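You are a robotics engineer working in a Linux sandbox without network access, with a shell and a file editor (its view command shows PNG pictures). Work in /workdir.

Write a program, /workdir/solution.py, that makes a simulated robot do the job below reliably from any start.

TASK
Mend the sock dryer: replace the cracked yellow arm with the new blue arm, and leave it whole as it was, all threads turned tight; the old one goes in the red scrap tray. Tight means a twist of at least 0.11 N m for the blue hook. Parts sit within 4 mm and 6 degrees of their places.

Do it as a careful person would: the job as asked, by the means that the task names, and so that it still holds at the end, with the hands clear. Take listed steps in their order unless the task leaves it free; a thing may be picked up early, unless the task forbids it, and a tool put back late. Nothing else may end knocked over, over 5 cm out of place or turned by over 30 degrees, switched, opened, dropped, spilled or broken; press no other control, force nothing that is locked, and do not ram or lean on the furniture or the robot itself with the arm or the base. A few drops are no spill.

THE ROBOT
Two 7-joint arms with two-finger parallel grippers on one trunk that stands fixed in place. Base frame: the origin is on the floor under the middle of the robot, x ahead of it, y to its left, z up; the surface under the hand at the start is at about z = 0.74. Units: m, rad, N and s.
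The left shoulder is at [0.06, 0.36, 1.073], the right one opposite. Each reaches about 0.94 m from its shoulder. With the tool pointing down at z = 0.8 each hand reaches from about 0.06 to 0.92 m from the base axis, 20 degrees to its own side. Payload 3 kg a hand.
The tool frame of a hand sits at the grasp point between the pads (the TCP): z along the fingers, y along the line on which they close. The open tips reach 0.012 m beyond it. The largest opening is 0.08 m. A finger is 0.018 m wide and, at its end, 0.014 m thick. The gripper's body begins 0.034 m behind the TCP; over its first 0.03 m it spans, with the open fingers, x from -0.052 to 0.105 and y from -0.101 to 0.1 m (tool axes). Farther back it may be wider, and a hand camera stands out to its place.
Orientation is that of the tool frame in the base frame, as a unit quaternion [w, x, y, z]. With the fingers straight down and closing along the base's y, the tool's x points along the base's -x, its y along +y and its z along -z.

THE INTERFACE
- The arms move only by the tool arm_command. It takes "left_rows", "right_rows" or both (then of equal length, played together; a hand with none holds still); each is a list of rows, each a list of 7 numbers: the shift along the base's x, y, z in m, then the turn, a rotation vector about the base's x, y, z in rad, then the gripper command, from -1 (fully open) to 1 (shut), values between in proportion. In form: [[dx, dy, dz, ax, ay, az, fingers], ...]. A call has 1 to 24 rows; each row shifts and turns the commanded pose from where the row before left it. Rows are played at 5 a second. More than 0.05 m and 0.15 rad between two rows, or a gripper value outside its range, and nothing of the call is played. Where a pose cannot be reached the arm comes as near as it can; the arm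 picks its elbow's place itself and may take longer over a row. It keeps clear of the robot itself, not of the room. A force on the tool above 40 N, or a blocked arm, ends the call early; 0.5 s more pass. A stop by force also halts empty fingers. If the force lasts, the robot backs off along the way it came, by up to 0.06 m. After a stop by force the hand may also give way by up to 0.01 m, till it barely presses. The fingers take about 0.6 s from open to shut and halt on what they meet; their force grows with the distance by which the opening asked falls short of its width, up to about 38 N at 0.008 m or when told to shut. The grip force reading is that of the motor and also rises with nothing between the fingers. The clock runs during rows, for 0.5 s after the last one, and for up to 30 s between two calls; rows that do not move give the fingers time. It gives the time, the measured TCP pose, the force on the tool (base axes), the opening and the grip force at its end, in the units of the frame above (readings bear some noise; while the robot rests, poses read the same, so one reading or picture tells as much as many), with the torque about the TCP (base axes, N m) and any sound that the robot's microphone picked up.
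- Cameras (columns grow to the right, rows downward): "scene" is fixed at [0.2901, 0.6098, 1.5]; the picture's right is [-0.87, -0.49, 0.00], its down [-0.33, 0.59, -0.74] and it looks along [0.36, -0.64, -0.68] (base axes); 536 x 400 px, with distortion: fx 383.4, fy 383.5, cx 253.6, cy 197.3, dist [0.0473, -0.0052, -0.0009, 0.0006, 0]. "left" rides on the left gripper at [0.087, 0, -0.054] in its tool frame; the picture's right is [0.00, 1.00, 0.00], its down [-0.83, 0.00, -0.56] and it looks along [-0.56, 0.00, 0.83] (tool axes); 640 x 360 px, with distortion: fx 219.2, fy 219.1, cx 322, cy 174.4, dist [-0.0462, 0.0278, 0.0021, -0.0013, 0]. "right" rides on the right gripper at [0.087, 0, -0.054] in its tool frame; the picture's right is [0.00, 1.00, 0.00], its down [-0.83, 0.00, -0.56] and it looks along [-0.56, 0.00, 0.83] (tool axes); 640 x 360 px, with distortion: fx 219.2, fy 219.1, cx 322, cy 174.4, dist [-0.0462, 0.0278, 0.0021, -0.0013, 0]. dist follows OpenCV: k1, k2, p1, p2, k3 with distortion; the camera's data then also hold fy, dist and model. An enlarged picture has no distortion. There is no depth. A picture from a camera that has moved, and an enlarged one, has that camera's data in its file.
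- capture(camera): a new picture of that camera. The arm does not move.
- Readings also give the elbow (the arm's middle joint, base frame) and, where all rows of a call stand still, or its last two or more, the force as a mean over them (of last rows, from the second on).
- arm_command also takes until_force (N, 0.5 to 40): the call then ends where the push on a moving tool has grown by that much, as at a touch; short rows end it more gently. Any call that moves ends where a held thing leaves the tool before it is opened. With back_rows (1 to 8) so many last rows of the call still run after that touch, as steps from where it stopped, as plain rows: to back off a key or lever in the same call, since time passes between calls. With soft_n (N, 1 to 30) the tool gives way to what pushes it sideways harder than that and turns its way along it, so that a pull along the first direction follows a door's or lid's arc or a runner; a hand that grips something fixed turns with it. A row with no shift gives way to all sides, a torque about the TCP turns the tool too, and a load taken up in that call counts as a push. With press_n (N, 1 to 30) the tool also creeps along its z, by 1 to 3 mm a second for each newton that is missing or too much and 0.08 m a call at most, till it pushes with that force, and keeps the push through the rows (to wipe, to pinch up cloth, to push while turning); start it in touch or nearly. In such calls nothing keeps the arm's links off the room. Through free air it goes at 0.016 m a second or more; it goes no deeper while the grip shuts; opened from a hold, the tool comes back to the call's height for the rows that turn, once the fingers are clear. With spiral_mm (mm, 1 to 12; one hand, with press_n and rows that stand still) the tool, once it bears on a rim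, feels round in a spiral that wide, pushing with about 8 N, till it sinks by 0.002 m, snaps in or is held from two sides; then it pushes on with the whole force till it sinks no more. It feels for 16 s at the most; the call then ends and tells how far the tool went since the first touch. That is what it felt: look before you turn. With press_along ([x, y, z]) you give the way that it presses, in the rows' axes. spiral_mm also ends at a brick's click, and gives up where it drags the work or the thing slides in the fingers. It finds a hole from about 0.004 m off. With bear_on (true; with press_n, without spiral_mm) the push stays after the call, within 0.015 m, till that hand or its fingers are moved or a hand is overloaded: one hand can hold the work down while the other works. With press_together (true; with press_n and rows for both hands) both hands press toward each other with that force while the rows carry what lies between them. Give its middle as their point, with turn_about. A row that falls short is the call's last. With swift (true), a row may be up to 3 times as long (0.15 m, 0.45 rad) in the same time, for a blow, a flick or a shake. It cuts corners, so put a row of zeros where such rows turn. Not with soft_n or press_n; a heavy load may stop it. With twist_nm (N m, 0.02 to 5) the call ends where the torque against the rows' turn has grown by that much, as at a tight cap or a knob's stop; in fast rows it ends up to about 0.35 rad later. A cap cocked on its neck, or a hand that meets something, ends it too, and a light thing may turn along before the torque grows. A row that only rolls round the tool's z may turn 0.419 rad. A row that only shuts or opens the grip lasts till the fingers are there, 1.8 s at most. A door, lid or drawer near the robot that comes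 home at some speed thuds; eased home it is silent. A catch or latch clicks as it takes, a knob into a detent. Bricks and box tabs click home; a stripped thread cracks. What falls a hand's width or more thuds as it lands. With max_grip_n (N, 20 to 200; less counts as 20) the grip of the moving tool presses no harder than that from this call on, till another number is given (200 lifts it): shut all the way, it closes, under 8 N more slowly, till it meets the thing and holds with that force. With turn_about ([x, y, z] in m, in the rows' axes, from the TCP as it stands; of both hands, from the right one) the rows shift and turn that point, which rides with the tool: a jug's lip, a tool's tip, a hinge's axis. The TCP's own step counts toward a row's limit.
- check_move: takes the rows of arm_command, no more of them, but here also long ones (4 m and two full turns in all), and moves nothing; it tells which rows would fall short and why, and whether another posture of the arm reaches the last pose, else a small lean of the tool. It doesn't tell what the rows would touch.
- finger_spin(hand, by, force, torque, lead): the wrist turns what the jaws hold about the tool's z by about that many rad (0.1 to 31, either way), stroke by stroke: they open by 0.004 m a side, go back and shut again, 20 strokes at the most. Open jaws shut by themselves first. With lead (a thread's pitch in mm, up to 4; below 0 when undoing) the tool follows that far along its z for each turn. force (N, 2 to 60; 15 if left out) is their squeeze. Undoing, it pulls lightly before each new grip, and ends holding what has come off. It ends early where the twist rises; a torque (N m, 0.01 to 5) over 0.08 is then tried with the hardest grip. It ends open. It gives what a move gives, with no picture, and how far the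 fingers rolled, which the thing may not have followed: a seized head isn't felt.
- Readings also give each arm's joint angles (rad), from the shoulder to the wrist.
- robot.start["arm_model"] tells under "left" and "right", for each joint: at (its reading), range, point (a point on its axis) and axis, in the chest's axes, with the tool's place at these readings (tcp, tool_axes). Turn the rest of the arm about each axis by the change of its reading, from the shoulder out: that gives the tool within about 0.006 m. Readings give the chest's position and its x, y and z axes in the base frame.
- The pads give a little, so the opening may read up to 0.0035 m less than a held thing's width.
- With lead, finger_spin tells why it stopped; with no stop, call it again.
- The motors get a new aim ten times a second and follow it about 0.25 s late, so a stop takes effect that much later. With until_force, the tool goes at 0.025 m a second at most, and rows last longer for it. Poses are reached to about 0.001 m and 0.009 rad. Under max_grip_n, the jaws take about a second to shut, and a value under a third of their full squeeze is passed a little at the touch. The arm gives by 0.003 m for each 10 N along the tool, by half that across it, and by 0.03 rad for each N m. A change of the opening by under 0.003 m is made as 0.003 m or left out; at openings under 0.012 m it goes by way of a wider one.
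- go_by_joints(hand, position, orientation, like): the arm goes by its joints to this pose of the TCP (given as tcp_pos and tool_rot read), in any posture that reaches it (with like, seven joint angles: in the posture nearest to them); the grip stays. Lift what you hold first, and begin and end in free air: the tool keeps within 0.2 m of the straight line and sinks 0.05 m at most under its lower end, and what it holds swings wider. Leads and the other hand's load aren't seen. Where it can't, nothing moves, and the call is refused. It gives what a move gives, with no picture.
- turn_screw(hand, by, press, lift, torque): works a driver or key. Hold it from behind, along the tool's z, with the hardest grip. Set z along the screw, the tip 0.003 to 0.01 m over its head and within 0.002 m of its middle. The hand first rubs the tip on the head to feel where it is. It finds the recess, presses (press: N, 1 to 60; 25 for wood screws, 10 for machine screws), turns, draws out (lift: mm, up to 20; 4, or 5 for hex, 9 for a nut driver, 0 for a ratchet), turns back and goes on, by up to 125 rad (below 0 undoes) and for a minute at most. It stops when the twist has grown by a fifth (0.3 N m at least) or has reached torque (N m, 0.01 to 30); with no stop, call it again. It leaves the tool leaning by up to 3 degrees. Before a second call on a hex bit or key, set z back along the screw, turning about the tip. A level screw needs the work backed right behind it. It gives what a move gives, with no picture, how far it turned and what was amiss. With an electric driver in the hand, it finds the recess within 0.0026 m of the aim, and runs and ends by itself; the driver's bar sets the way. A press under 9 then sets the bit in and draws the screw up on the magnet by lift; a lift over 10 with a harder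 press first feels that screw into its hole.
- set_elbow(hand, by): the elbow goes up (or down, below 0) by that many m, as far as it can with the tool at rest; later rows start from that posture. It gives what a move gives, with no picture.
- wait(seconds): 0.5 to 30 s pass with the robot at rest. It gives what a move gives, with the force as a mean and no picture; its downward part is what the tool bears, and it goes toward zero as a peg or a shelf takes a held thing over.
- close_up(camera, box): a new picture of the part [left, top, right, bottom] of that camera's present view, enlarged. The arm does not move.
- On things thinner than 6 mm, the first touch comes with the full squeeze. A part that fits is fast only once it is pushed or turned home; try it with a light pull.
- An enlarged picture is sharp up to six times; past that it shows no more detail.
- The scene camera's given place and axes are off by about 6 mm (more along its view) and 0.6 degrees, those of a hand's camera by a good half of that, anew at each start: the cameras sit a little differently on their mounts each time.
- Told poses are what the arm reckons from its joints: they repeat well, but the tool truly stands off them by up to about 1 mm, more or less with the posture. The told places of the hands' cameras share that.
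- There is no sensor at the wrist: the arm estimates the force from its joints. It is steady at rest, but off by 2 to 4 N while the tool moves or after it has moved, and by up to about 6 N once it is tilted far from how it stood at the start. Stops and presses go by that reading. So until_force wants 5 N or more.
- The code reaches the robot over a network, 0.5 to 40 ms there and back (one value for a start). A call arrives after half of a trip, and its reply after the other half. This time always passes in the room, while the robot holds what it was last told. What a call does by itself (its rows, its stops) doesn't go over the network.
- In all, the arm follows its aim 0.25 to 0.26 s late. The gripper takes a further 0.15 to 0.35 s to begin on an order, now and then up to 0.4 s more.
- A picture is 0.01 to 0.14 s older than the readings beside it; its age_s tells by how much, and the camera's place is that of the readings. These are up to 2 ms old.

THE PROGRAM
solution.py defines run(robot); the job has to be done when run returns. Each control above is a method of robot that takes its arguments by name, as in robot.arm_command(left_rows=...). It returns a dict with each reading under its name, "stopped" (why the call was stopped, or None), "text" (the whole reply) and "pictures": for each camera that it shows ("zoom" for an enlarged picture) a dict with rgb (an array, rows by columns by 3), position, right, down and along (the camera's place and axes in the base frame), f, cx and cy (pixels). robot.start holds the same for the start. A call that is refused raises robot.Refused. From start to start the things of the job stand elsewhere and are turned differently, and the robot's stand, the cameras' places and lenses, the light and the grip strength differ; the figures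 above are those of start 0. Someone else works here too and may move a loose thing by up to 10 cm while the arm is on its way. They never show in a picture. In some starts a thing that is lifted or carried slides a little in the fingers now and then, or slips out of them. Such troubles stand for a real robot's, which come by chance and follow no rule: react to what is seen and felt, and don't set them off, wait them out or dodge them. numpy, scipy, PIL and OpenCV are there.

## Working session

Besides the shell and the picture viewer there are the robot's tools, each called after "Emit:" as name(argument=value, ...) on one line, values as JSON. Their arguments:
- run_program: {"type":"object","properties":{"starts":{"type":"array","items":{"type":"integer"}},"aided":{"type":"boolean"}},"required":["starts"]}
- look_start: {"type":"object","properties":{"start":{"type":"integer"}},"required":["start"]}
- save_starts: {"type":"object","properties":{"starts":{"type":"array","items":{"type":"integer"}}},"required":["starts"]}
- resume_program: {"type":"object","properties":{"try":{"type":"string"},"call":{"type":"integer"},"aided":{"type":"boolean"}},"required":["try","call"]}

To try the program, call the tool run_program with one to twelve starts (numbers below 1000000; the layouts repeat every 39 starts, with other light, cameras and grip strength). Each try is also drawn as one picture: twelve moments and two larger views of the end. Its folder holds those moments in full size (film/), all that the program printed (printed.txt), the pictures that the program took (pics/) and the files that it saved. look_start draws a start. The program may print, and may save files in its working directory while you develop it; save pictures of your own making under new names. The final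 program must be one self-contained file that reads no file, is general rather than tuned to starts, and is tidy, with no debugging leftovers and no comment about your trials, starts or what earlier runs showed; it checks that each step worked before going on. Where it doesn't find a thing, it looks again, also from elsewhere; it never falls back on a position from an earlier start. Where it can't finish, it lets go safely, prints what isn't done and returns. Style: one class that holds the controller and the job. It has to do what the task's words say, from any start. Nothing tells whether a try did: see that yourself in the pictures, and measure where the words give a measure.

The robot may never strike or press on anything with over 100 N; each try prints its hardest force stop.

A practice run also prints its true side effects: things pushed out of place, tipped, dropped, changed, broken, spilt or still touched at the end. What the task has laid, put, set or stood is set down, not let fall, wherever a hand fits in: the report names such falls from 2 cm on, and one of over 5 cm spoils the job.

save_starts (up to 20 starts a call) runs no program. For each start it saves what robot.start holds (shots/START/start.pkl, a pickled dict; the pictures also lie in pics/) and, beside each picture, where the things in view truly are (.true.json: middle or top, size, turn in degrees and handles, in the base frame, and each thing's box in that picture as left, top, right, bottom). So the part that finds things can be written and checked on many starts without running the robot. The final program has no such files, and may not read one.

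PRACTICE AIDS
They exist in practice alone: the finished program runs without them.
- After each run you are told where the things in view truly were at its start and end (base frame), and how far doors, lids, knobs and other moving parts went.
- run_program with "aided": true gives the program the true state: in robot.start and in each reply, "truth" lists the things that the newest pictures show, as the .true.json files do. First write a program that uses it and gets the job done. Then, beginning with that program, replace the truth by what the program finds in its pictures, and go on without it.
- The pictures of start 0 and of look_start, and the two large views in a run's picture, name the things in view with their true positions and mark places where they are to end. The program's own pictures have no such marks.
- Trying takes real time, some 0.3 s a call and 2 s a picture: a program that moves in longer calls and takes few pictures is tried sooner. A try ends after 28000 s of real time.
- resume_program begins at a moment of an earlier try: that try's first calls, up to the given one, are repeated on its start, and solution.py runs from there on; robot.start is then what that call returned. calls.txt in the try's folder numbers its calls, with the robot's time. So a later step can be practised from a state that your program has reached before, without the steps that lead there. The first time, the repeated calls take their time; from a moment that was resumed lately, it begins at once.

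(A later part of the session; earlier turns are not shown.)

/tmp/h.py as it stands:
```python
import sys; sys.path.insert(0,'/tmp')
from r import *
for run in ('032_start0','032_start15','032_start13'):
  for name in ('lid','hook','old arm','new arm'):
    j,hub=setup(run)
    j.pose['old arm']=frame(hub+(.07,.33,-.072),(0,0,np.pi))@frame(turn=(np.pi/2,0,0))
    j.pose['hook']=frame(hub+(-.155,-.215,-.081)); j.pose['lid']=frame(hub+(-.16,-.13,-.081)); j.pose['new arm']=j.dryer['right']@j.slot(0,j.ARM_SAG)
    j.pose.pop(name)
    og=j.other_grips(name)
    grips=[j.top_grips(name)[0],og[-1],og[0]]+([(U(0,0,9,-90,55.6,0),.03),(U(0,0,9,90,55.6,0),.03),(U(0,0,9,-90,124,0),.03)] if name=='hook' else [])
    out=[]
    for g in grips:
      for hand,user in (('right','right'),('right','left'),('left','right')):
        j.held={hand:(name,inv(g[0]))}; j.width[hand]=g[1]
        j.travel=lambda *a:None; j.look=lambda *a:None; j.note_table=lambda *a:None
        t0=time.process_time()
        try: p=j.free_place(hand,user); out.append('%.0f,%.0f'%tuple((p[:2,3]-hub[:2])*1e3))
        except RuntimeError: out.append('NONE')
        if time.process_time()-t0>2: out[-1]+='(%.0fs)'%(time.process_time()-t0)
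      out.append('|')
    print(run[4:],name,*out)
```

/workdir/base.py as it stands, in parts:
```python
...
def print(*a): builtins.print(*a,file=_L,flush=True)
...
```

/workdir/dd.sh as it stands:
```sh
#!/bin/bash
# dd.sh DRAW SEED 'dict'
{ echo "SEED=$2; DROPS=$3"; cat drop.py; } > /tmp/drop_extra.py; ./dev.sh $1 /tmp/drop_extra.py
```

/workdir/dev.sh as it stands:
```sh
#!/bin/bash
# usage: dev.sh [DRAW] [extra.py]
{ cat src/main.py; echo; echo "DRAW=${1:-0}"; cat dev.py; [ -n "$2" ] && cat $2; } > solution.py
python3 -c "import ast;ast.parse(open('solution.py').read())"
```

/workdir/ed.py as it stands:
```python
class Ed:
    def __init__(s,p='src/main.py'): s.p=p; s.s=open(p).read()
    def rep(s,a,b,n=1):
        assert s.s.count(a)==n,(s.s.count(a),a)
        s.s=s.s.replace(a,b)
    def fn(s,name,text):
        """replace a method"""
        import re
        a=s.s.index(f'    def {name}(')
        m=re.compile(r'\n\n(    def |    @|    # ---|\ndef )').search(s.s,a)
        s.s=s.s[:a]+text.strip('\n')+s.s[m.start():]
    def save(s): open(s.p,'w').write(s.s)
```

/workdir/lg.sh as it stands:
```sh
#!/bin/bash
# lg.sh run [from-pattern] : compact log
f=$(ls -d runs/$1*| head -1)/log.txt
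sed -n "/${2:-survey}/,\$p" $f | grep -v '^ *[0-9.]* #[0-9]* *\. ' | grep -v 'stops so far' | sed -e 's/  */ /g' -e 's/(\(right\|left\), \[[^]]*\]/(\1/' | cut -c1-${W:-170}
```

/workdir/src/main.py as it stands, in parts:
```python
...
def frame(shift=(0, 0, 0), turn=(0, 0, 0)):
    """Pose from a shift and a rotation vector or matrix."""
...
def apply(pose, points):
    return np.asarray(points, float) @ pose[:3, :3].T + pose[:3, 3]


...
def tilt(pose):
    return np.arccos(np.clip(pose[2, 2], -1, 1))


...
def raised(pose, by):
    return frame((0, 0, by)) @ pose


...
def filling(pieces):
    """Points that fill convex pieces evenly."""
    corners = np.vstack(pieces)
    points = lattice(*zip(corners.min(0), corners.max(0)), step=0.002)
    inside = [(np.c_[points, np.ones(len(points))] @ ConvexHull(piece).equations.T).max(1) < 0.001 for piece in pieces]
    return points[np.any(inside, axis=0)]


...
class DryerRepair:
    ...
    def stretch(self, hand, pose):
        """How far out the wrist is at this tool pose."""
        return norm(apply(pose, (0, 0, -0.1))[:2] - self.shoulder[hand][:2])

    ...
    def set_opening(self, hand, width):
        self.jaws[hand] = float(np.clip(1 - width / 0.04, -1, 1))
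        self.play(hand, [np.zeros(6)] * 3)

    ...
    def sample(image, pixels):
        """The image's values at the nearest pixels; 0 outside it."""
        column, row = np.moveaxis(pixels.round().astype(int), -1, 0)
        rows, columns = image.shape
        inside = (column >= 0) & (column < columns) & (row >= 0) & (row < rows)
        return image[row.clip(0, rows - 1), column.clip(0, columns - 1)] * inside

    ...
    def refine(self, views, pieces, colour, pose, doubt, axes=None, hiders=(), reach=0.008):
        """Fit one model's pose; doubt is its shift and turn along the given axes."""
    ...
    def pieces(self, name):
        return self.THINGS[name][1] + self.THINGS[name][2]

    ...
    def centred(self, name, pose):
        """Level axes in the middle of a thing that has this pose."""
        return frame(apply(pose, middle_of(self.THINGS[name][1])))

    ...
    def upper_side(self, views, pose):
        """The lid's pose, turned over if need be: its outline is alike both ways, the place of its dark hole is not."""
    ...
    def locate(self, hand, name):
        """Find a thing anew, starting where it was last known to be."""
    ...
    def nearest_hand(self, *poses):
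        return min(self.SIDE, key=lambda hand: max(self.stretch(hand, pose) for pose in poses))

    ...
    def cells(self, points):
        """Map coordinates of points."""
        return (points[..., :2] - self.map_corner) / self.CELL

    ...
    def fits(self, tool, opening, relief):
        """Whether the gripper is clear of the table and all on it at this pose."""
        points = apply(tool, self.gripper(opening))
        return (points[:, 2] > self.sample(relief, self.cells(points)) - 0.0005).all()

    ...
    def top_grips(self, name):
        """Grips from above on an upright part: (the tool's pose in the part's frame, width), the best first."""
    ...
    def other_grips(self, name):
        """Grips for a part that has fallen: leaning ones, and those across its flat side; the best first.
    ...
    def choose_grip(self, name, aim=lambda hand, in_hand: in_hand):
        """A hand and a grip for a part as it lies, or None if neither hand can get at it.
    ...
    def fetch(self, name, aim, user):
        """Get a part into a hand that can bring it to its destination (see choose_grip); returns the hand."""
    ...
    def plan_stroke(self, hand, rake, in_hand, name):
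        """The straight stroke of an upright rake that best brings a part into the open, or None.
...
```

```bash
cd /workdir && cp src/main.py src/main_046.py && cat > /tmp/e.py <<'EOF'
from ed import Ed
e=Ed()
e.rep('''        found = [(0.0, None, 0.0)]
        for pose, lean, favour in guesses:
            if pose is not None:
                pose, share = self.refine(views, pieces, colour, pose, (0.005, 0.005, 0.005, lean, lean, 0.15),
                                          self.centred(name, pose), others)
                if name == "lid":
                    pose = self.upper_side(views, pose)
                height = apply(pose, corners)[:, 2].min() - self.table
                if height > -0.008:
                    found.append((share + favour - 0.1 * (height > 0.008), pose, share))
        return max(found, key=lambda item: item[0])[1:]
''','''        guesses = [guess for guess in guesses if guess[0] is not None]
        if name == "hook":    # only the gap in its ring tells it from its mirror image
            guesses += [(pose @ frame(turn=(0, 0, np.pi)), lean, favour) for pose, lean, favour in guesses]
        found = [(0.0, None, 0.0)]
        for pose, lean, favour in guesses:
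            pose, share = self.refine(views, pieces, colour, pose, (0.005, 0.005, 0.005, lean, lean, 0.15),
                                      self.centred(name, pose), others)
            if name == "lid":
                pose = self.upper_side(views, pose)
            height = apply(pose, corners)[:, 2].min() - self.table
            if height > -0.008:
                found.append((share + favour - 0.1 * (height > 0.008), pose, share))
        return max(found, key=lambda item: item[0])[1:]
''')
e.rep('''        footprint = np.vstack([apply(pose, filling(self.pieces(name))[::7]) for pose in self.rest(name, in_hand)])
''','''        first, last = self.rest(name, in_hand)
        footprint = np.vstack([apply(pose, filling(self.pieces(name))[::7]) for pose in (first, last)])
''')
e.rep('''        for back, swing in ((0.3, 0.0), (0.2, 0.6), (0.2, -0.6)):
            relief = self.relief(hand)
''','''        for choosy, back, swing in ((True, 0.3, 0.0), (False, 0.2, 0.6), (False, 0.2, -0.6)):
            relief = self.relief(hand)
''')
e.rep('''                choices = [axes for axes in choices if self.sample(free, self.cells(apply(axes, footprint))).min() > 0.006]
''','''                choices = [axes for axes in choices
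                           if self.sample(free, self.cells(apply(axes, footprint))).min() > 0.006
                           and (not choosy or self.is_handy(name, axes @ last, relief))]
''')
e.rep('''    def rest(self, name, in_hand):
        """For a thing that is held like this: its poses, about the middle of its place, when it first bears and at last.

        An upright arm is tipped onto its side, and a lid that is upside down is turned over on its rim.
''','''    def is_handy(self, name, pose, relief):
        """Whether a part stands upright at this pose, or there is room to take it by its nut or its inner peg."""
        return tilt(pose) < 0.3 or any(self.fits(raised(pose @ offset, 0.008), width + self.PLAY, relief)
                                       for offset, width in self.other_grips(name)[:4])

    def rest(self, name, in_hand):
        """The poses, about the middle of its place, at which a thing held like this first bears and comes to rest.

        An upright arm is tipped onto its side, and a lid that is upside down is turned over on its rim.
''')
e.rep('''        rakes = [rake for rake in self.RAKES
                 if rake != name and norm((self.pose[rake] - hub)[:2, 3]) > 0.1 and self.choose_grip(rake)]
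        hands = sorted(self.SIDE, key=lambda hand: self.stretch(hand, self.pose[name]))
        rake, raker = next(((rake, hand) for rake in rakes for hand in hands
                            if self.plan_stroke(hand, rake, inv(self.top_grips(rake)[0][0]), name)), (None, None))
        if rake is None:
            raise LookupError(f"neither hand can get at the {name}")
        try:
            self.locate(self.nearest_hand(self.pose[rake]), rake)
            self.fetch(rake, lambda hand, in_hand: in_hand if hand == raker and in_hand[2, 2] < -0.9 else None, raker)
''','''        hands = sorted(self.SIDE, key=lambda hand: self.stretch(hand, self.pose[name]))
        for rake in self.RAKES:
            if rake != name and norm((self.pose[rake] - hub)[:2, 3]) > 0.1 and self.choose_grip(rake):
                rakers = [hand for hand in hands if self.plan_stroke(hand, rake, inv(self.top_grips(rake)[0][0]), name)]
                if rakers:
                    break
        else:
            raise LookupError(f"neither hand can get at the {name}")

        def aim(hand, in_hand):
            return in_hand if hand in rakers and in_hand[2, 2] < -0.9 else None

        raker = rakers[0]
        try:
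            self.locate(self.nearest_hand(self.pose[rake]), rake)
            raker = self.fetch(rake, aim, raker)
''')
e.rep("        gap = 0.0004\n","        gap = 0.0006\n")
e.rep('''        self.set_opening(hand, 0.071 if width > 0.071 else 0)    # a full squeeze would shoot the lid out of a chord grip
''','''        self.set_opening(hand, 0.071 if width > 0.071 else 0)    # a hard chord grip would shoot the lid out
''')
e.rep('''        """The lid's pose, turned over if need be: its outline is alike both ways, the place of its dark hole is not."""''',
'''        """The lid's pose, turned over if need be: its outline is alike both ways, the place of its hole is not."""''')
e.save()
EOF
./py /tmp/e.py; awk 'length>120 {print FILENAME": "FNR": "length}' src/main.py; time ./py /tmp/h.py
```

```text
start0 lid 68,-241 -147,199 -147,199 | -117,194 -127,204 -127,204 | -142,194 -147,199 -147,199 |
start0 hook -167,199 -167,199 -167,199 | -167,204(10s) -172,204(3s) -147,229(3s) | -87,-236 -147,199 -147,199 | 68,-236 -147,199 -147,199 | 68,-236 -147,199 -147,199 | -142,199 -147,199 -147,199 |
start0 old arm -27,-446 -157,194 -137,189 | 23,-451 -142,209 -197,159 | -112,199 -107,194 -137,199 |
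start0 new arm 8,-446 -147,199 -132,184 | -147,204 -152,204 -147,204 | -112,199 -107,194 -127,209 |
start15 lid 68,-242 -147,198 -147,198 | 48,-242 -127,203 -127,203 | 68,-242 -147,198 -147,198 |
start15 hook -167,198 -167,198 -167,198 | -157,198(7s) -147,198 -152,223(3s) | 68,-237 -147,198 -147,198 | 68,-237 -147,198 -147,198 | 68,-237 -147,198 -147,198 | -157,198(7s) -147,198 -147,198 |
start15 old arm -17,-447 -142,218 -132,193 | 13,-457 -142,218 -167,253 | -47,218 -102,208 -137,208 |
start15 new arm -2,-447 -152,198 -127,188 | 8,-447 -152,198 -157,198 | -107,213 -112,203 -127,218 |
start13 lid -12,-453 -202,157 -202,-138 | -57,-473 NONE NONE | -12,-453 -202,157 NONE |
start13 hook -92,-233 -202,92 -202,92 | -167,-233(7s) -157,-228 -187,-223 | -92,-233 -157,-228 -197,132 | -32,-453(8s) -202,137 -187,-223 | -32,-453(8s) -202,137 -187,-223 | -132,-228(3s) -157,-228 -187,-223 |
start13 old arm -7,-443 -187,127 -187,127 | -112,-448(3s) NONE -197,137 | -22,-453 NONE NONE |
start13 new arm -47,-443 NONE -182,127 | -112,-448(3s) NONE -202,92 | -22,-453 -202,92 -202,92 |
real	1m50.132s
user	2m5.375s
sys	0m0.210s
```

```bash
cd /workdir && cat > /tmp/u.py <<'EOF'
import ast,re
s=open('src/main.py').read()
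t=ast.parse(s)
names=[n.name for n in ast.walk(t) if isinstance(n,ast.FunctionDef)]
names+=[x.id for n in ast.walk(t) if isinstance(n,ast.ClassDef) for a in n.body if isinstance(a,ast.Assign) for tg in a.targets for x in ast.walk(tg) if isinstance(x,ast.Name)]
names+=list({n.attr for n in ast.walk(t) if isinstance(n,ast.Attribute) and isinstance(n.value,ast.Name) and n.value.id=='self'})
for n in sorted(set(names)):
    c=len(re.findall(r'\b'+n+r'\b',s))
    if c<2: print('unused',n)
for f in ast.walk(t):
    if isinstance(f,ast.FunctionDef):
        st={x.id for x in ast.walk(f) if isinstance(x,ast.Name) and isinstance(x.ctx,ast.Store)}|{a.arg for a in f.args.args}
        ld={x.id for x in ast.walk(f) if isinstance(x,ast.Name) and isinstance(x.ctx,ast.Load)}
        if st-ld-{'_'}: print(f.name,st-ld-{'_'})
EOF
python /tmp/u.py; python -m pyflakes src/main.py 2>&1 | head; ./dd.sh 0 7 '{0:.4,1:.4,2:.4,3:.4,4:.4,5:.5}'
```

```text
unused __init__
other {'self'}
is_aside {'hand'}
aim {'in_hand'}
python3.13: No module named pyflakes
```

Emit:
run_program(starts=[30,31,32,35,20,12], aided=true)

```text
start 30: the program ran to its end; ended at 806 s after 499 calls; force stops 0; side effects: none; picture: runs/047_start30/film.png
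truly, at the start (base frame, m): blue arm middle [0.68, -0.145, 0.785], turned -90.0 degrees; blue arm middle [0.762, -0.097, 0.785], turned -30.0 degrees; blue arm middle [0.762, -0.003, 0.785], turned 30.0 degrees; blue arm middle [0.68, 0.045, 0.785], turned 90.0 degrees; blue arm middle [0.673, -0.38, 0.797], turned 0.0 degrees; blue arm middle [0.598, -0.097, 0.785], turned -150.0 degrees; hub lid middle [0.68, -0.05, 0.83], turned -90.0 degrees; blue hook middle [0.68, -0.05, 0.882], turned -90.0 degrees; cracked yellow arm middle [0.598, -0.003, 0.785], turned 150.0 degrees; scrap tray top [0.68, 0.29, 0.744], turned -90.0 degrees; red scrap tray middle [0.68, 0.29, 0.755], turned -90.0 degrees
truly, at the end (base frame, m): blue arm middle [0.68, -0.145, 0.785], turned -90.0 degrees; blue arm middle [0.762, -0.097, 0.785], turned -30.0 degrees; blue arm middle [0.762, -0.003, 0.785], turned 30.0 degrees; blue arm middle [0.682, 0.045, 0.785], turned 88.0 degrees; blue arm middle [0.598, -0.002, 0.785], turned 150.0 degrees; blue arm middle [0.598, -0.097, 0.785], turned -150.0 degrees; hub lid middle [0.68, -0.049, 0.83], turned -91.0 degrees; blue hook middle [0.68, -0.05, 0.882], turned -87.0 degrees; cracked yellow arm middle [0.673, 0.26, 0.749], turned 179.0 degrees; scrap tray top [0.68, 0.29, 0.744], turned -90.0 degrees
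Trouble: the old arm slipped out of the left hand.
Trouble: the new arm slipped out of the right hand.
Trouble: the hook's thread did not take.
The dryer is mended and the old arm is in the tray.

start 31: the program ran to its end; ended at 830 s after 544 calls; force stops 0; side effects: none; picture: runs/047_start31/film.png
truly, at the start (base frame, m): blue arm middle [0.68, -0.045, 0.785], turned -90.0 degrees; blue arm middle [0.762, 0.003, 0.785], turned -30.0 degrees; blue arm middle [0.762, 0.097, 0.785], turned 30.0 degrees; blue arm middle [0.68, 0.145, 0.785], turned 90.0 degrees; blue arm middle [0.673, -0.28, 0.797], turned 0.0 degrees; blue arm middle [0.598, 0.003, 0.785], turned -150.0 degrees; hub lid middle [0.68, 0.05, 0.83], turned -90.0 degrees; blue hook middle [0.68, 0.05, 0.882], turned -90.0 degrees; cracked yellow arm middle [0.598, 0.097, 0.785], turned 150.0 degrees; scrap tray top [0.68, 0.39, 0.744], turned -90.0 degrees; red scrap tray middle [0.68, 0.39, 0.755], turned -90.0 degrees
truly, at the end (base frame, m): blue arm middle [0.68, -0.045, 0.785], turned -90.0 degrees; blue arm middle [0.762, 0.003, 0.785], turned -30.0 degrees; blue arm middle [0.762, 0.097, 0.785], turned 30.0 degrees; blue arm middle [0.68, 0.145, 0.785], turned 90.0 degrees; blue arm middle [0.598, 0.098, 0.785], turned 150.0 degrees; blue arm middle [0.598, 0.003, 0.785], turned -150.0 degrees; hub lid middle [0.68, 0.05, 0.83], turned -80.0 degrees; blue hook middle [0.68, 0.05, 0.882], turned -94.0 degrees; cracked yellow arm middle [0.674, 0.362, 0.749], turned 175.0 degrees; scrap tray top [0.68, 0.39, 0.744], turned -90.0 degrees
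Trouble: the old arm slipped out of the left hand.
Trouble: the fingers missed the lid.
Trouble: the hook slipped out of the right hand.
The dryer is mended and the old arm is in the tray.

start 32: the program ran to its end; ended at 548 s after 339 calls; force stops 0; side effects: none; picture: runs/047_start32/film.png
truly, at the start (base frame, m): blue arm middle [0.68, -0.145, 0.785], turned -90.0 degrees; blue arm middle [0.762, -0.097, 0.785], turned -30.0 degrees; blue arm middle [0.762, -0.003, 0.785], turned 30.0 degrees; blue arm middle [0.68, 0.044, 0.785], turned 90.0 degrees; blue arm middle [0.673, -0.38, 0.797], turned 0.0 degrees; blue arm middle [0.598, -0.097, 0.785], turned -150.0 degrees; hub lid middle [0.68, -0.05, 0.83], turned -90.0 degrees; blue hook middle [0.68, -0.05, 0.882], turned -90.0 degrees; cracked yellow arm middle [0.598, -0.003, 0.785], turned 150.0 degrees; scrap tray top [0.68, 0.29, 0.744], turned -90.0 degrees; red scrap tray middle [0.68, 0.29, 0.755], turned -90.0 degrees
truly, at the end (base frame, m): blue arm middle [0.68, -0.145, 0.784], turned -90.0 degrees; blue arm middle [0.762, -0.097, 0.784], turned -30.0 degrees; blue arm middle [0.762, -0.003, 0.784], turned 30.0 degrees; blue arm middle [0.68, 0.044, 0.784], turned 90.0 degrees; blue arm middle [0.598, -0.003, 0.785], turned 150.0 degrees; blue arm middle [0.598, -0.097, 0.784], turned -150.0 degrees; hub lid middle [0.681, -0.05, 0.83], turned -99.0 degrees; blue hook middle [0.651, -0.189, 0.75], turned 171.0 degrees; cracked yellow arm middle [0.676, 0.291, 0.749], turned 179.0 degrees; scrap tray top [0.68, 0.29, 0.744], turned -90.0 degrees
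Trouble: the old arm slipped out of the left hand.
Trouble: the lid slipped out of the right hand.
Trouble: the hook slipped out of the right hand.
Giving up: neither hand can get at the hook. Not done: screw the hook tight.

start 35: the program ran to its end; ended at 871 s after 515 calls; force stops 1, the hardest at 40 N; side effects: none; picture: runs/047_start35/film.png
truly, at the start (base frame, m): blue arm middle [0.78, -0.045, 0.785], turned -90.0 degrees; blue arm middle [0.862, 0.003, 0.785], turned -30.0 degrees; blue arm middle [0.862, 0.097, 0.785], turned 30.0 degrees; blue arm middle [0.78, 0.144, 0.785], turned 90.0 degrees; blue arm middle [0.773, -0.28, 0.797], turned 0.0 degrees; blue arm middle [0.698, 0.003, 0.785], turned -150.0 degrees; hub lid middle [0.78, 0.05, 0.83], turned -90.0 degrees; blue hook middle [0.78, 0.05, 0.882], turned -90.0 degrees; cracked yellow arm middle [0.698, 0.097, 0.785], turned 150.0 degrees; scrap tray top [0.78, 0.39, 0.744], turned -90.0 degrees
truly, at the end (base frame, m): blue arm middle [0.78, -0.045, 0.784], turned -90.0 degrees; blue arm middle [0.862, 0.003, 0.784], turned -30.0 degrees; blue arm middle [0.862, 0.097, 0.784], turned 30.0 degrees; blue arm middle [0.78, 0.144, 0.784], turned 90.0 degrees; blue arm middle [0.698, 0.097, 0.785], turned 150.0 degrees; blue arm middle [0.698, 0.003, 0.784], turned -150.0 degrees; hub lid middle [0.682, -0.168, 0.749], turned 140.0 degrees; blue hook middle [0.606, -0.091, 0.783], turned -120.0 degrees; cracked yellow arm middle [0.774, 0.392, 0.749], turned 0.0 degrees; scrap tray top [0.783, 0.379, 0.744], turned -89.0 degrees
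Trouble: the lid slipped out of the left hand.
Trouble: the lid slipped out of the right hand.
Giving up: neither hand can get at the lid. Not done: put the lid back, screw the hook tight.

start 20: the program ran to its end; ended at 398 s after 247 calls; force stops 0; side effects: none; picture: runs/047_start20/film.png
truly, at the start (base frame, m): blue arm middle [0.68, -0.145, 0.785], turned -90.0 degrees; blue arm middle [0.762, -0.097, 0.785], turned -30.0 degrees; blue arm middle [0.762, -0.003, 0.785], turned 30.0 degrees; blue arm middle [0.68, 0.045, 0.785], turned 90.0 degrees; blue arm middle [0.673, -0.38, 0.797], turned 0.0 degrees; blue arm middle [0.598, -0.097, 0.785], turned -150.0 degrees; hub lid middle [0.68, -0.05, 0.83], turned -90.0 degrees; blue hook middle [0.68, -0.05, 0.882], turned -90.0 degrees; cracked yellow arm middle [0.598, -0.003, 0.785], turned 150.0 degrees; scrap tray top [0.68, 0.29, 0.744], turned -90.0 degrees; red scrap tray middle [0.68, 0.29, 0.755], turned -90.0 degrees
truly, at the end (base frame, m): blue arm middle [0.68, -0.144, 0.784], turned -90.0 degrees; blue arm middle [0.762, -0.097, 0.784], turned -30.0 degrees; blue arm middle [0.762, -0.003, 0.784], turned 30.0 degrees; blue arm middle [0.68, 0.044, 0.784], turned 90.0 degrees; blue arm middle [0.598, -0.002, 0.785], turned 150.0 degrees; blue arm middle [0.598, -0.097, 0.784], turned -150.0 degrees; hub lid middle [0.742, -0.144, 0.749], turned 11.0 degrees; blue hook middle [0.528, -0.272, 0.783], turned -122.0 degrees; cracked yellow arm middle [0.675, 0.257, 0.749], turned 176.0 degrees; scrap tray top [0.68, 0.29, 0.744], turned -90.0 degrees
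Trouble: the lid slipped out of the right hand.
Giving up: neither hand can get at the lid. Not done: put the lid back, screw the hook tight.

start 12: the program ran to its end; ended at 576 s after 359 calls; force stops 0; side effects: none; picture: runs/047_start12/film.png
truly, at the start (base frame, m): blue arm middle [0.73, -0.245, 0.785], turned -90.0 degrees; blue arm middle [0.812, -0.197, 0.785], turned -30.0 degrees; blue arm middle [0.812, -0.103, 0.785], turned 30.0 degrees; blue arm middle [0.73, -0.056, 0.785], turned 90.0 degrees; blue arm middle [0.723, -0.48, 0.797], turned 0.0 degrees; blue arm middle [0.648, -0.197, 0.785], turned -150.0 degrees; hub lid middle [0.73, -0.15, 0.83], turned -90.0 degrees; blue hook middle [0.73, -0.15, 0.882], turned -90.0 degrees; cracked yellow arm middle [0.648, -0.103, 0.785], turned 150.0 degrees; scrap tray top [0.73, 0.19, 0.744], turned -90.0 degrees; red scrap tray middle [0.73, 0.19, 0.755], turned -90.0 degrees
truly, at the end (base frame, m): blue arm middle [0.73, -0.245, 0.785], turned -90.0 degrees; blue arm middle [0.812, -0.197, 0.785], turned -30.0 degrees; blue arm middle [0.812, -0.103, 0.785], turned 30.0 degrees; blue arm middle [0.73, -0.056, 0.785], turned 90.0 degrees; blue arm middle [0.648, -0.103, 0.785], turned 150.0 degrees; blue arm middle [0.648, -0.197, 0.785], turned -150.0 degrees; hub lid middle [0.73, -0.15, 0.83], turned -89.0 degrees; blue hook middle [0.73, -0.15, 0.882], turned -91.0 degrees; cracked yellow arm middle [0.722, 0.155, 0.749], turned 178.0 degrees; scrap tray top [0.73, 0.19, 0.744], turned -90.0 degrees
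The dryer is mended and the old arm is in the tray.
```

```bash
cd /workdir && for s in 20 32 35; do echo "== $s"; W=180 ./lg.sh 047_start$s "." | awk '/DROP/{n=NR} {a[NR]=$0} END{for(i=n;i<=NR;i++)print a[i]}' | grep -v -E "TRUTH blue arm|STOP" | head -40; done; cat /tmp/r.py
```

```text
== 20
 367.6 #238 DROP lid row 15/23 at [21.7 -53.8 139.0 | 136.2 0.0 0.2] hub [ 0.68 -0.052]
 367.6 #238 ! line_up RuntimeError('the lid slipped out of the right hand')
 367.6 #238 ! fit_lid RuntimeError('the lid slipped out of the right hand')
 367.6 #238 > locate(right, lid)
 367.6 #238 > hunt(right, lid, [ 0.7019 -0.106 0.8874])
 374.0 #242 TRUTH hub lid [0.742, -0.144, 0.749] 11.0 180
 378.6 #246 < recognise() = ([741.8 -146.7 756.9 | -0.6 0.2 179.7], 0.9182) 
 378.6 #246 < hunt = ([741.8 -146.7 756.9 | -0.6 0.2 179.7], 0.9182) 
 378.6 #246 < is_fitted() = False 
 378.6 #246 > fit_lid(lid)
 378.6 #246 > fetch(lid, f, right)
 378.6 #246 < choose_grip() = None 
 378.6 #246 > rake_out(lid)
 378.6 #246 < choose_grip() = (right, ([-11.0 0.0 75.0 | 180.0 0.0 180.0], 0.0080)) 
 378.6 #246 < plan_stroke() = None 
 378.6 #246 < plan_stroke() = None 
 378.6 #246 < choose_grip() = (left, ([144.0 7.0 -55.0 | 90.0 -90.0 0.0], 0.0120)) 
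 378.6 #246 < plan_stroke() = None 
 378.6 #246 < plan_stroke() = None 
 378.6 #246 ! rake_out LookupError('neither hand can get at the lid')
 378.6 #246 ! fetch LookupError('neither hand can get at the lid')
 378.6 #246 ! fit_lid LookupError('neither hand can get at the lid')
 378.6 #246 > withdraw()
 398.0 #247 cpu 20.89669606
== 32
 526.5 #330 DROP hook row 17/23 at [-18.9 -26.0 139.9 | 103.6 -0.2 0.1] hub [ 0.68 -0.05]
 526.5 #330 ! line_up RuntimeError('the hook slipped out of the right hand')
 526.5 #330 ! fit_hook RuntimeError('the hook slipped out of the right hand')
 526.5 #330 > locate(right, hook)
 526.5 #330 > hunt(right, hook, [ 0.661 -0.0765 0.9218])
 533.0 #334 TRUTH blue hook [0.651, -0.189, 0.75] 171.0 100
 537.8 #338 < recognise() = ([657.6 -147.5 756.7 | -9.7 0.1 99.6], 0.8086) 
 537.8 #338 < hunt = ([657.6 -147.5 756.7 | -9.7 0.1 99.6], 0.8086) 
 537.8 #338 < is_fitted() = False 
 537.8 #338 > fit_hook(hook)
 537.8 #338 > fetch(hook, f, right)
 537.8 #338 < choose_grip() = None 
 537.8 #338 > rake_out(hook)
 537.8 #338 < choose_grip() = None 
 537.8 #338 ! rake_out LookupError('neither hand can get at the hook')
 537.8 #338 ! fetch LookupError('neither hand can get at the hook')
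 537.8 #338 ! fit_hook LookupError('neither hand can get at the hook')
 537.8 #338 > withdraw()
 547.7 #339 cpu 21.323443059
== 35
 378.7 #230 DROP lid row 15/26 at [-69.0 -61.4 106.1 | 150.4 -0.1 -0.1] hub [0.78 0.049]
 378.7 #230 ! line_up RuntimeError('the lid slipped out of the right hand')
 378.7 #230 ! fit_lid RuntimeError('the lid slipped out of the right hand')
 378.7 #230 > locate(left, lid)
 378.7 #230 > hunt(left, lid, [ 0.711 -0.0122 0.8557])
 393.1 #239 < recognise() = ([716.5 -68.2 757.2 | -1.3 0.6 -179.6], 0.9130) 
 393.1 #239 < hunt = ([716.5 -68.2 757.2 | -1.3 0.6 -179.6], 0.9130) 
 393.1 #239 < is_fitted() = False 
 393.1 #239 > fit_lid(lid)
 393.1 #239 > fetch(lid, f, left)
 393.1 #239 < choose_grip() = None 
 393.1 #239 > rake_out(lid)
 393.1 #239 < choose_grip() = (left, ([11.0 0.0 75.0 | -0.0 0.0 180.0], 0.0080)) 
 393.1 #239 < plan_stroke() = ([742.0 -6.0 743.5 | 30.0 0.0 0.0], [700.7 -105.8 743.5 | 30.0 0.0 0.0], [677.5 -156.3 757.7 | -47.6 0.7 179.9]) 
 393.1 #239 < plan_stroke() = ([742.0 -6.0 743.5 | 30.0 0.0 0.0], [700.7 -105.8 743.5 | 30.0 0.0 0.0], [677.5 -156.3 757.7 | -47.6 0.7 179.9]) 
 393.1 #239 > locate(left, hook)
 405.5 #241 < glance() = ([610.5 240.0 739.5 | 119.6 -0.2 0.1], 0.8846) 
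 405.5 #241 > fetch(hook, f, right)
 405.5 #241 < choose_grip() = (left, ([11.0 0.0 75.0 | -0.0 0.0 180.0], 0.0080)) 
 405.5 #241 > pick_up(left, hook, ([11.0 0.0 75.0 | -0.0 0.0 180.0], 0.0080))
 411.4 #245 < examine() = ([610.9 239.9 739.7 | 119.4 -0.2 0.0], 0.7663) 
 415.8 #251 < settle(left) = None tcp [605.1 248.6 844.3 | -60.7 0.4 0.3] F[-0.1, -0.4, -1.2] M[0.08, -0.01, -0.03] op 0.0298
 418.4 #252 < feel(left) = 0.0008 tcp [606.2 249.7 815.2 | -60.7 0.1 -0.1] F[-0.3, -1.0, 0.4] M[0.14, -0.09, 0.12] op 0.0298
 421.4 #254 closed 0.0074
 424.8 #255 < feel(left, 15) = 0.0003 tcp [606.1 249.7 860.4 | -60.7 0.1 -0.1] F[1.2, -1.0, -0.6] M[0.17, 0.06, -0.02] op 0.0074
 424.8 #255 < fetch = left 
 424.8 #255 > draw_rake(left, lid)
 424.8 #255 < plan_stroke() = ([742.0 -6.0 743.5 | -150.0 0.0 0.0], [700.7 -105.8 743.5 | -150.0 0.0 0.0], [677.5 -156.3 757.7 | -47.6 0.7 179.9]) 
 435.1 #259 < examine() = ([740.2 -6.3 843.5 | -149.7 0.0 -0.2], 0.9024) 
 435.1 #259 grip change(tool frame) [2.1 0.4 -0.3 | -0.0 -0.0 -0.1] now [740.2 -6.3 843.5 | -149.7 0.0 -0.2]
 439.6 #265 < settle(left) = None tcp [734.3 -10.6 908.0 | 29.8 -0.3 0.1] F[-1.1, -0.1, -1.0] M[0.08, -0.11, 0.07] op 0.0074
 445.6 #267 < feel(left, 6) = 0.0008 tcp [734.3 -11.2 819.5 | 30.1 -0.1 -0.3] F[0.5, -0.6, 1.5] M[0.07, 0.12, 0.11] op 0.0074
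 452.5 #269 < feel(left, 7) = 0.0025 tcp [692.2 -108.3 819.6 | 29.5 0.0 -0.1] F[-0.3, -0.5, -0.9] M[0.02, -0.13, 0.02] op 0.0074
 458.6 #271 < feel(left, 15) = 0.0009 tcp [692.7 -108.5 910.3 | 29.5 0.1 -0.2] F[0.2, -0.7, -1.7] M[0.07, -0.03, -0.14] op 0.0074
 458.6 #271 < draw_rake = True 
 458.6 #271 > locate(left, lid)
 462.7 #274 TRUTH hub lid [0.686, -0.156, 0.749] 131.0 180
 462.7 #274 TRUTH blue hook [0.71, -0.052, 0.956] -40.0 2
 462.7 #274 < glance() = ([686.0 -157.3 757.4 | -47.8 1.0 180.0], 1.0000) 
 462.7 #274 < choose_grip() = None 
from off import *
import time,sys
from multiprocessing import Pool
def setup(run):
    j=from_run(run)
    j.bare[:]=-1
    hub=j.dryer['right'][:3,3]
    pl=j.map_corner+j.CELL*np.dstack(np.mgrid[:j.CELLS,:j.CELLS][::-1])
    j.bare[(pl[...,0]>hub[0]-.25)&(pl[...,0]<hub[0]+.17)&(abs(pl[...,1]-hub[1])<.6)]=3
    j.rack=frame(hub+(-.007-.0785,-.33,.011)); j.pose['tray']=frame(hub+(0,.34,-.081))
    return j,hub
def trial(a):
    run,name,seed=a
    j,hub=setup(run); rng=np.random.default_rng(seed)
    j.pose['old arm']=frame(hub+(.07,.33,-.072),(0,0,np.pi))@frame(turn=(np.pi/2,0,0))
    j.pose['hook']=frame(hub+(-.155,-.215,-.081)); j.pose['lid']=frame(hub+(-.157,.18,-.081))
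    if name!='new arm': j.pose['new arm']=j.dryer['right']@j.slot(0,j.ARM_SAG)
    if name=='hook': j.pose['lid']=j.dryer['right']
    corners=np.vstack(j.pieces(name))
    for _ in range(500):
        roll={'lid':rng.choice([0,0,np.pi]),'hook':rng.choice([1.74,-1.74])}.get(name,rng.choice([1,-1])*np.pi/2)
        T=frame(turn=(0,0,rng.uniform(0,6.3)))@frame(turn=(roll,0,0))
        c=apply(T,corners); r=rng.uniform(.07,.17); an=np.radians(rng.uniform(100,310))
        T=frame(np.r_[hub[:2]+r*np.array([np.cos(an),np.sin(an)])-middle_of([c])[:2],j.table-c[:,2].min()])@T
        pts=apply(T,filling(j.pieces(name))); hi=pts[pts[:,2]>j.table+.0085,:2]
        pegs=np.array([apply(j.dryer['right']@j.slot(k),p.mean(0))[:2] for k in range(name=='new arm',6) for p in j.PEGS[1::2]])
        if norm(hi[:,None]-pegs,axis=2).min()>.006 and norm(pts[:,:2]-hub[:2],axis=1).min()>.045: break
    j.pose[name]=T
    s=f'{run} {name} roll {roll:.1f} r {r:.3f} an {np.degrees(an):.0f}: '
    t0=time.process_time()
    if j.choose_grip(name): return s+'grip'
    hands=sorted(j.SIDE,key=lambda h:j.stretch(h,T))
    rake,hand=next(((rk,h) for rk in j.RAKES if rk!=name for h in hands if j.plan_stroke(h,rk,inv(j.top_grips(rk)[0][0]),name)),(None,None))
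    if not rake: return s+'NO PLAN'
    s+=f'{rake} {hand} '; j.pose.pop(rake)
    for k in range(6):
        st=j.plan_stroke(hand,rake,inv(j.top_grips(rake)[0][0]),name)
        if st is None: return s+'STUCK'
        j.pose[name]=st[2]; s+=f'[{norm((st[1]-st[0])[:3,3])*1e3:.0f}->{norm(j.centred(name,st[2])[:2,3]-hub[:2])*1e3:.0f}]'
        if j.choose_grip(name): return s+f' ok {time.process_time()-t0:.0f}s'
    return s+'FAIL'
if __name__=='__main__':
    cv2.setNumThreads(1)
    names=sys.argv[1].split(','); n=int(sys.argv[2])
    jobs=[(['032_start0','032_start15','032_start13'][k%3],nm,k) for nm in names for k in range(n)]
    with Pool(4) as p:
        for s in p.imap(trial,jobs): print(s,flush=True)
```

```bash
cd /workdir && W=180 ./lg.sh 047_start35 "." | awk '/DROP/{n=NR} {a[NR]=$0} END{for(i=n;i<=NR;i++)print a[i]}' | grep -v -E "TRUTH blue arm|STOP|settle|closed|examine" | tail -n +34 | head -60; W=200 ./lg.sh 047_start32 "DROP|TRUTH cracked" | tail -4; ls runs/047_start20/*.pkl runs/047_start32/*.pkl runs/047_start35/*.pkl
```

```text
 462.7 #274 < glance() = ([686.0 -157.3 757.4 | -47.8 1.0 180.0], 1.0000) 
 462.7 #274 < choose_grip() = None 
 462.7 #274 > draw_rake(left, lid)
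 462.7 #274 < plan_stroke() = None 
 462.7 #274 < draw_rake = False 
 462.7 #274 > take_off(hook)
 462.7 #274 > fetch(hook, f, left)
 462.7 #274 < fetch = left 
 462.7 #274 > put_aside(left, left)
 462.7 #274 < free_place() = [612.0 249.0 739.5 | 120.0 0.0 0.0] 
 473.3 #278 TRUTH blue hook [0.612, 0.249, 0.842] -60.0 1
 473.3 #278 grip change(tool frame) [-1.2 0.2 -0.2 | -0.2 1.2 -0.3] now [612.0 249.6 799.3 | 120.2 -1.0 -0.2]
 473.3 #279 > put_down(left)
 481.6 #283 < feel(left, 5) = 0.0086 tcp [607.1 257.6 815.3 | -60.4 -1.8 -0.4] F[-0.5, 0.0, -0.3] M[0.17, -0.18, 0.09] op 0.0074
 484.4 #285 < let_go(left) = None tcp [607.4 258.4 865.0 | -60.4 -1.4 -0.6] F[-0.3, -1.5, 0.0] M[0.25, -0.06, 0.03] op 0.0234
 484.4 #285 > locate(left, hook)
 488.3 #288 TRUTH blue hook [0.612, 0.249, 0.783] -60.0 0
 488.3 #288 < glance() = ([611.6 248.6 740.0 | 120.0 0.3 0.0], 0.9259) 
 488.3 #288 > locate(left, lid)
 491.2 #290 < glance() = ([686.0 -156.4 757.6 | -66.8 1.0 179.6], 1.0000) 
 491.2 #290 < choose_grip() = None 
 491.2 #290 > rake_out(lid)
 491.2 #290 < choose_grip() = (left, ([11.0 0.0 75.0 | -0.0 0.0 180.0], 0.0080)) 
 491.2 #290 < plan_stroke() = ([747.0 -186.0 743.5 | 0.0 0.0 0.0], [722.1 -175.7 743.5 | 0.0 0.0 0.0], [673.0 -150.2 757.8 | -65.1 1.0 179.7]) 
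 491.2 #290 < plan_stroke() = None 
 491.2 #290 > locate(left, hook)
 500.1 #292 < glance() = ([611.7 248.6 739.5 | 120.1 0.2 0.0], 0.9057) 
 500.1 #292 > fetch(hook, f, right)
 500.1 #292 < choose_grip() = (left, ([11.0 0.0 75.0 | -0.0 0.0 180.0], 0.0080)) 
 500.1 #292 > pick_up(left, hook, ([11.0 0.0 75.0 | -0.0 0.0 180.0], 0.0080))
 512.8 #303 < feel(left) = 0.0008 tcp [606.4 258.9 814.2 | -60.2 0.2 -0.3] F[-1.7, -0.1, 0.4] M[0.03, -0.17, 0.01] op 0.0304
 519.2 #306 < feel(left, 15) = 0.0008 tcp [606.0 259.3 860.2 | -60.2 0.1 -0.2] F[-0.1, -1.1, -0.8] M[0.2, -0.07, -0.06] op 0.008
 519.2 #306 > hand_over(left, f)
 519.2 #307 TRUTH blue hook [0.613, 0.25, 0.829] -60.0 2
 519.2 #310 grip change(tool frame) [-0.1 -0.2 0.0 | 0.5 0.0 -2.3] now [613.9 250.4 785.5 | 119.3 0.1 -2.1]
 519.2 #310 < hand_over = False 
 519.2 #310 > put_aside(left, right)
 519.2 #310 < free_place() = [612.0 -96.0 739.5 | 90.0 0.0 0.0] 
 528.0 #314 TRUTH blue hook [0.613, -0.095, 0.842] -88.0 2
 528.0 #315 TRUTH blue hook [0.612, -0.095, 0.841] -88.0 2
 528.0 #316 TRUTH blue hook [0.613, -0.095, 0.841] -88.0 2
 528.0 #316 grip change(tool frame) [0.0 0.0 0.0 | 0.0 0.0 -0.0] now [611.9 -95.9 799.3 | 89.9 -0.1 0.1]
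 528.0 #317 > put_down(left)
 534.8 #321 < feel(left, 5) = 0.0095 tcp [612.0 -85.3 815.7 | -89.6 0.3 -2.4] F[-1.1, -0.4, 0.1] M[0.04, -0.23, 0.01] op 0.0074
 537.8 #323 < let_go(left) = None tcp [614.0 -84.6 865.1 | -89.6 0.3 -2.4] F[-0.4, -1.4, -0.6] M[0.21, -0.12, -0.07] op 0.0234
 537.8 #323 > locate(right, hook)
 545.4 #327 TRUTH blue hook [0.612, -0.094, 0.783] -88.0 0
 545.4 #327 < glance() = ([611.8 -94.3 740.8 | 90.9 -0.1 0.0], 0.9286) 
 545.4 #327 < choose_grip() = (right, ([-11.0 0.0 75.0 | 180.0 0.0 180.0], 0.0080)) 
 545.4 #327 > pick_up(right, hook, ([-11.0 0.0 75.0 | 180.0 0.0 180.0], 0.0080))
 557.5 #337 < feel(right) = 0.0003 tcp [612.6 -104.2 815.1 | 91.9 -0.2 -0.0] F[0.1, 1.5, 0.0] M[-0.12, -0.12, 0.0] op 0.0301
 563.3 #340 < feel(right, 15) = 0.0004 tcp [612.5 -104.8 860.8 | 91.9 -0.2 -0.0] F[1.1, 1.2, -1.5] M[-0.2, -0.06, 0.01] op 0.0074
 563.3 #340 < fetch = right 
 563.3 #340 > draw_rake(right, lid)
 563.3 #340 < plan_stroke() = ([747.0 -186.0 743.5 | 0.0 0.0 0.0], [722.1 -175.7 743.5 | 0.0 0.0 0.0], [673.0 -150.2 757.8 | -65.1 1.0 179.7]) 
 570.7 #343 TRUTH blue hook [0.746, -0.186, 0.881] 180.0 1
 570.7 #345 grip change(tool frame) [0.0 -0.6 2.1 | 0.0 1.2 0.2] now [745.3 -187.2 840.3 | -0.0 1.1 -0.4]
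 581.6 #353 < feel(right, 6) = 0.0004 tcp [735.7 -185.4 821.5 | 0.1 -1.5 0.1] F[0.4, 1.1, 1.0] M[-0.11, -0.11, -0.07] op 0.0074
 583.9 #354 < feel(right, 7) = 0.0009 tcp [710.5 -175.0 822.4 | 0.1 -1.5 0.1] F[0.7, 0.8, 0.1] M[-0.01, 0.0, -0.08] op 0.0074
 590.0 #356 < feel(right, 15) = 0.0010 tcp [710.4 -175.9 912.8 | 0.1 -1.5 0.2] F[0.2, 1.0, -1.4] M[0.06, 0.0, -0.1] op 0.0074
runs/047_start20/state_116.pkl
runs/047_start20/state_140.pkl
runs/047_start20/state_181.pkl
runs/047_start20/state_222.pkl
runs/047_start20/state_238.pkl
runs/047_start20/state_26.pkl
runs/047_start32/state_116.pkl
runs/047_start32/state_140.pkl
runs/047_start32/state_157.pkl
runs/047_start32/state_194.pkl
runs/047_start32/state_228.pkl
runs/047_start32/state_246.pkl
runs/047_start32/state_26.pkl
runs/047_start32/state_316.pkl
runs/047_start32/state_330.pkl
runs/047_start35/state_119.pkl
runs/047_start35/state_135.pkl
runs/047_start35/state_143.pkl
runs/047_start35/state_172.pkl
runs/047_start35/state_212.pkl
runs/047_start35/state_230.pkl
runs/047_start35/state_26.pkl
```

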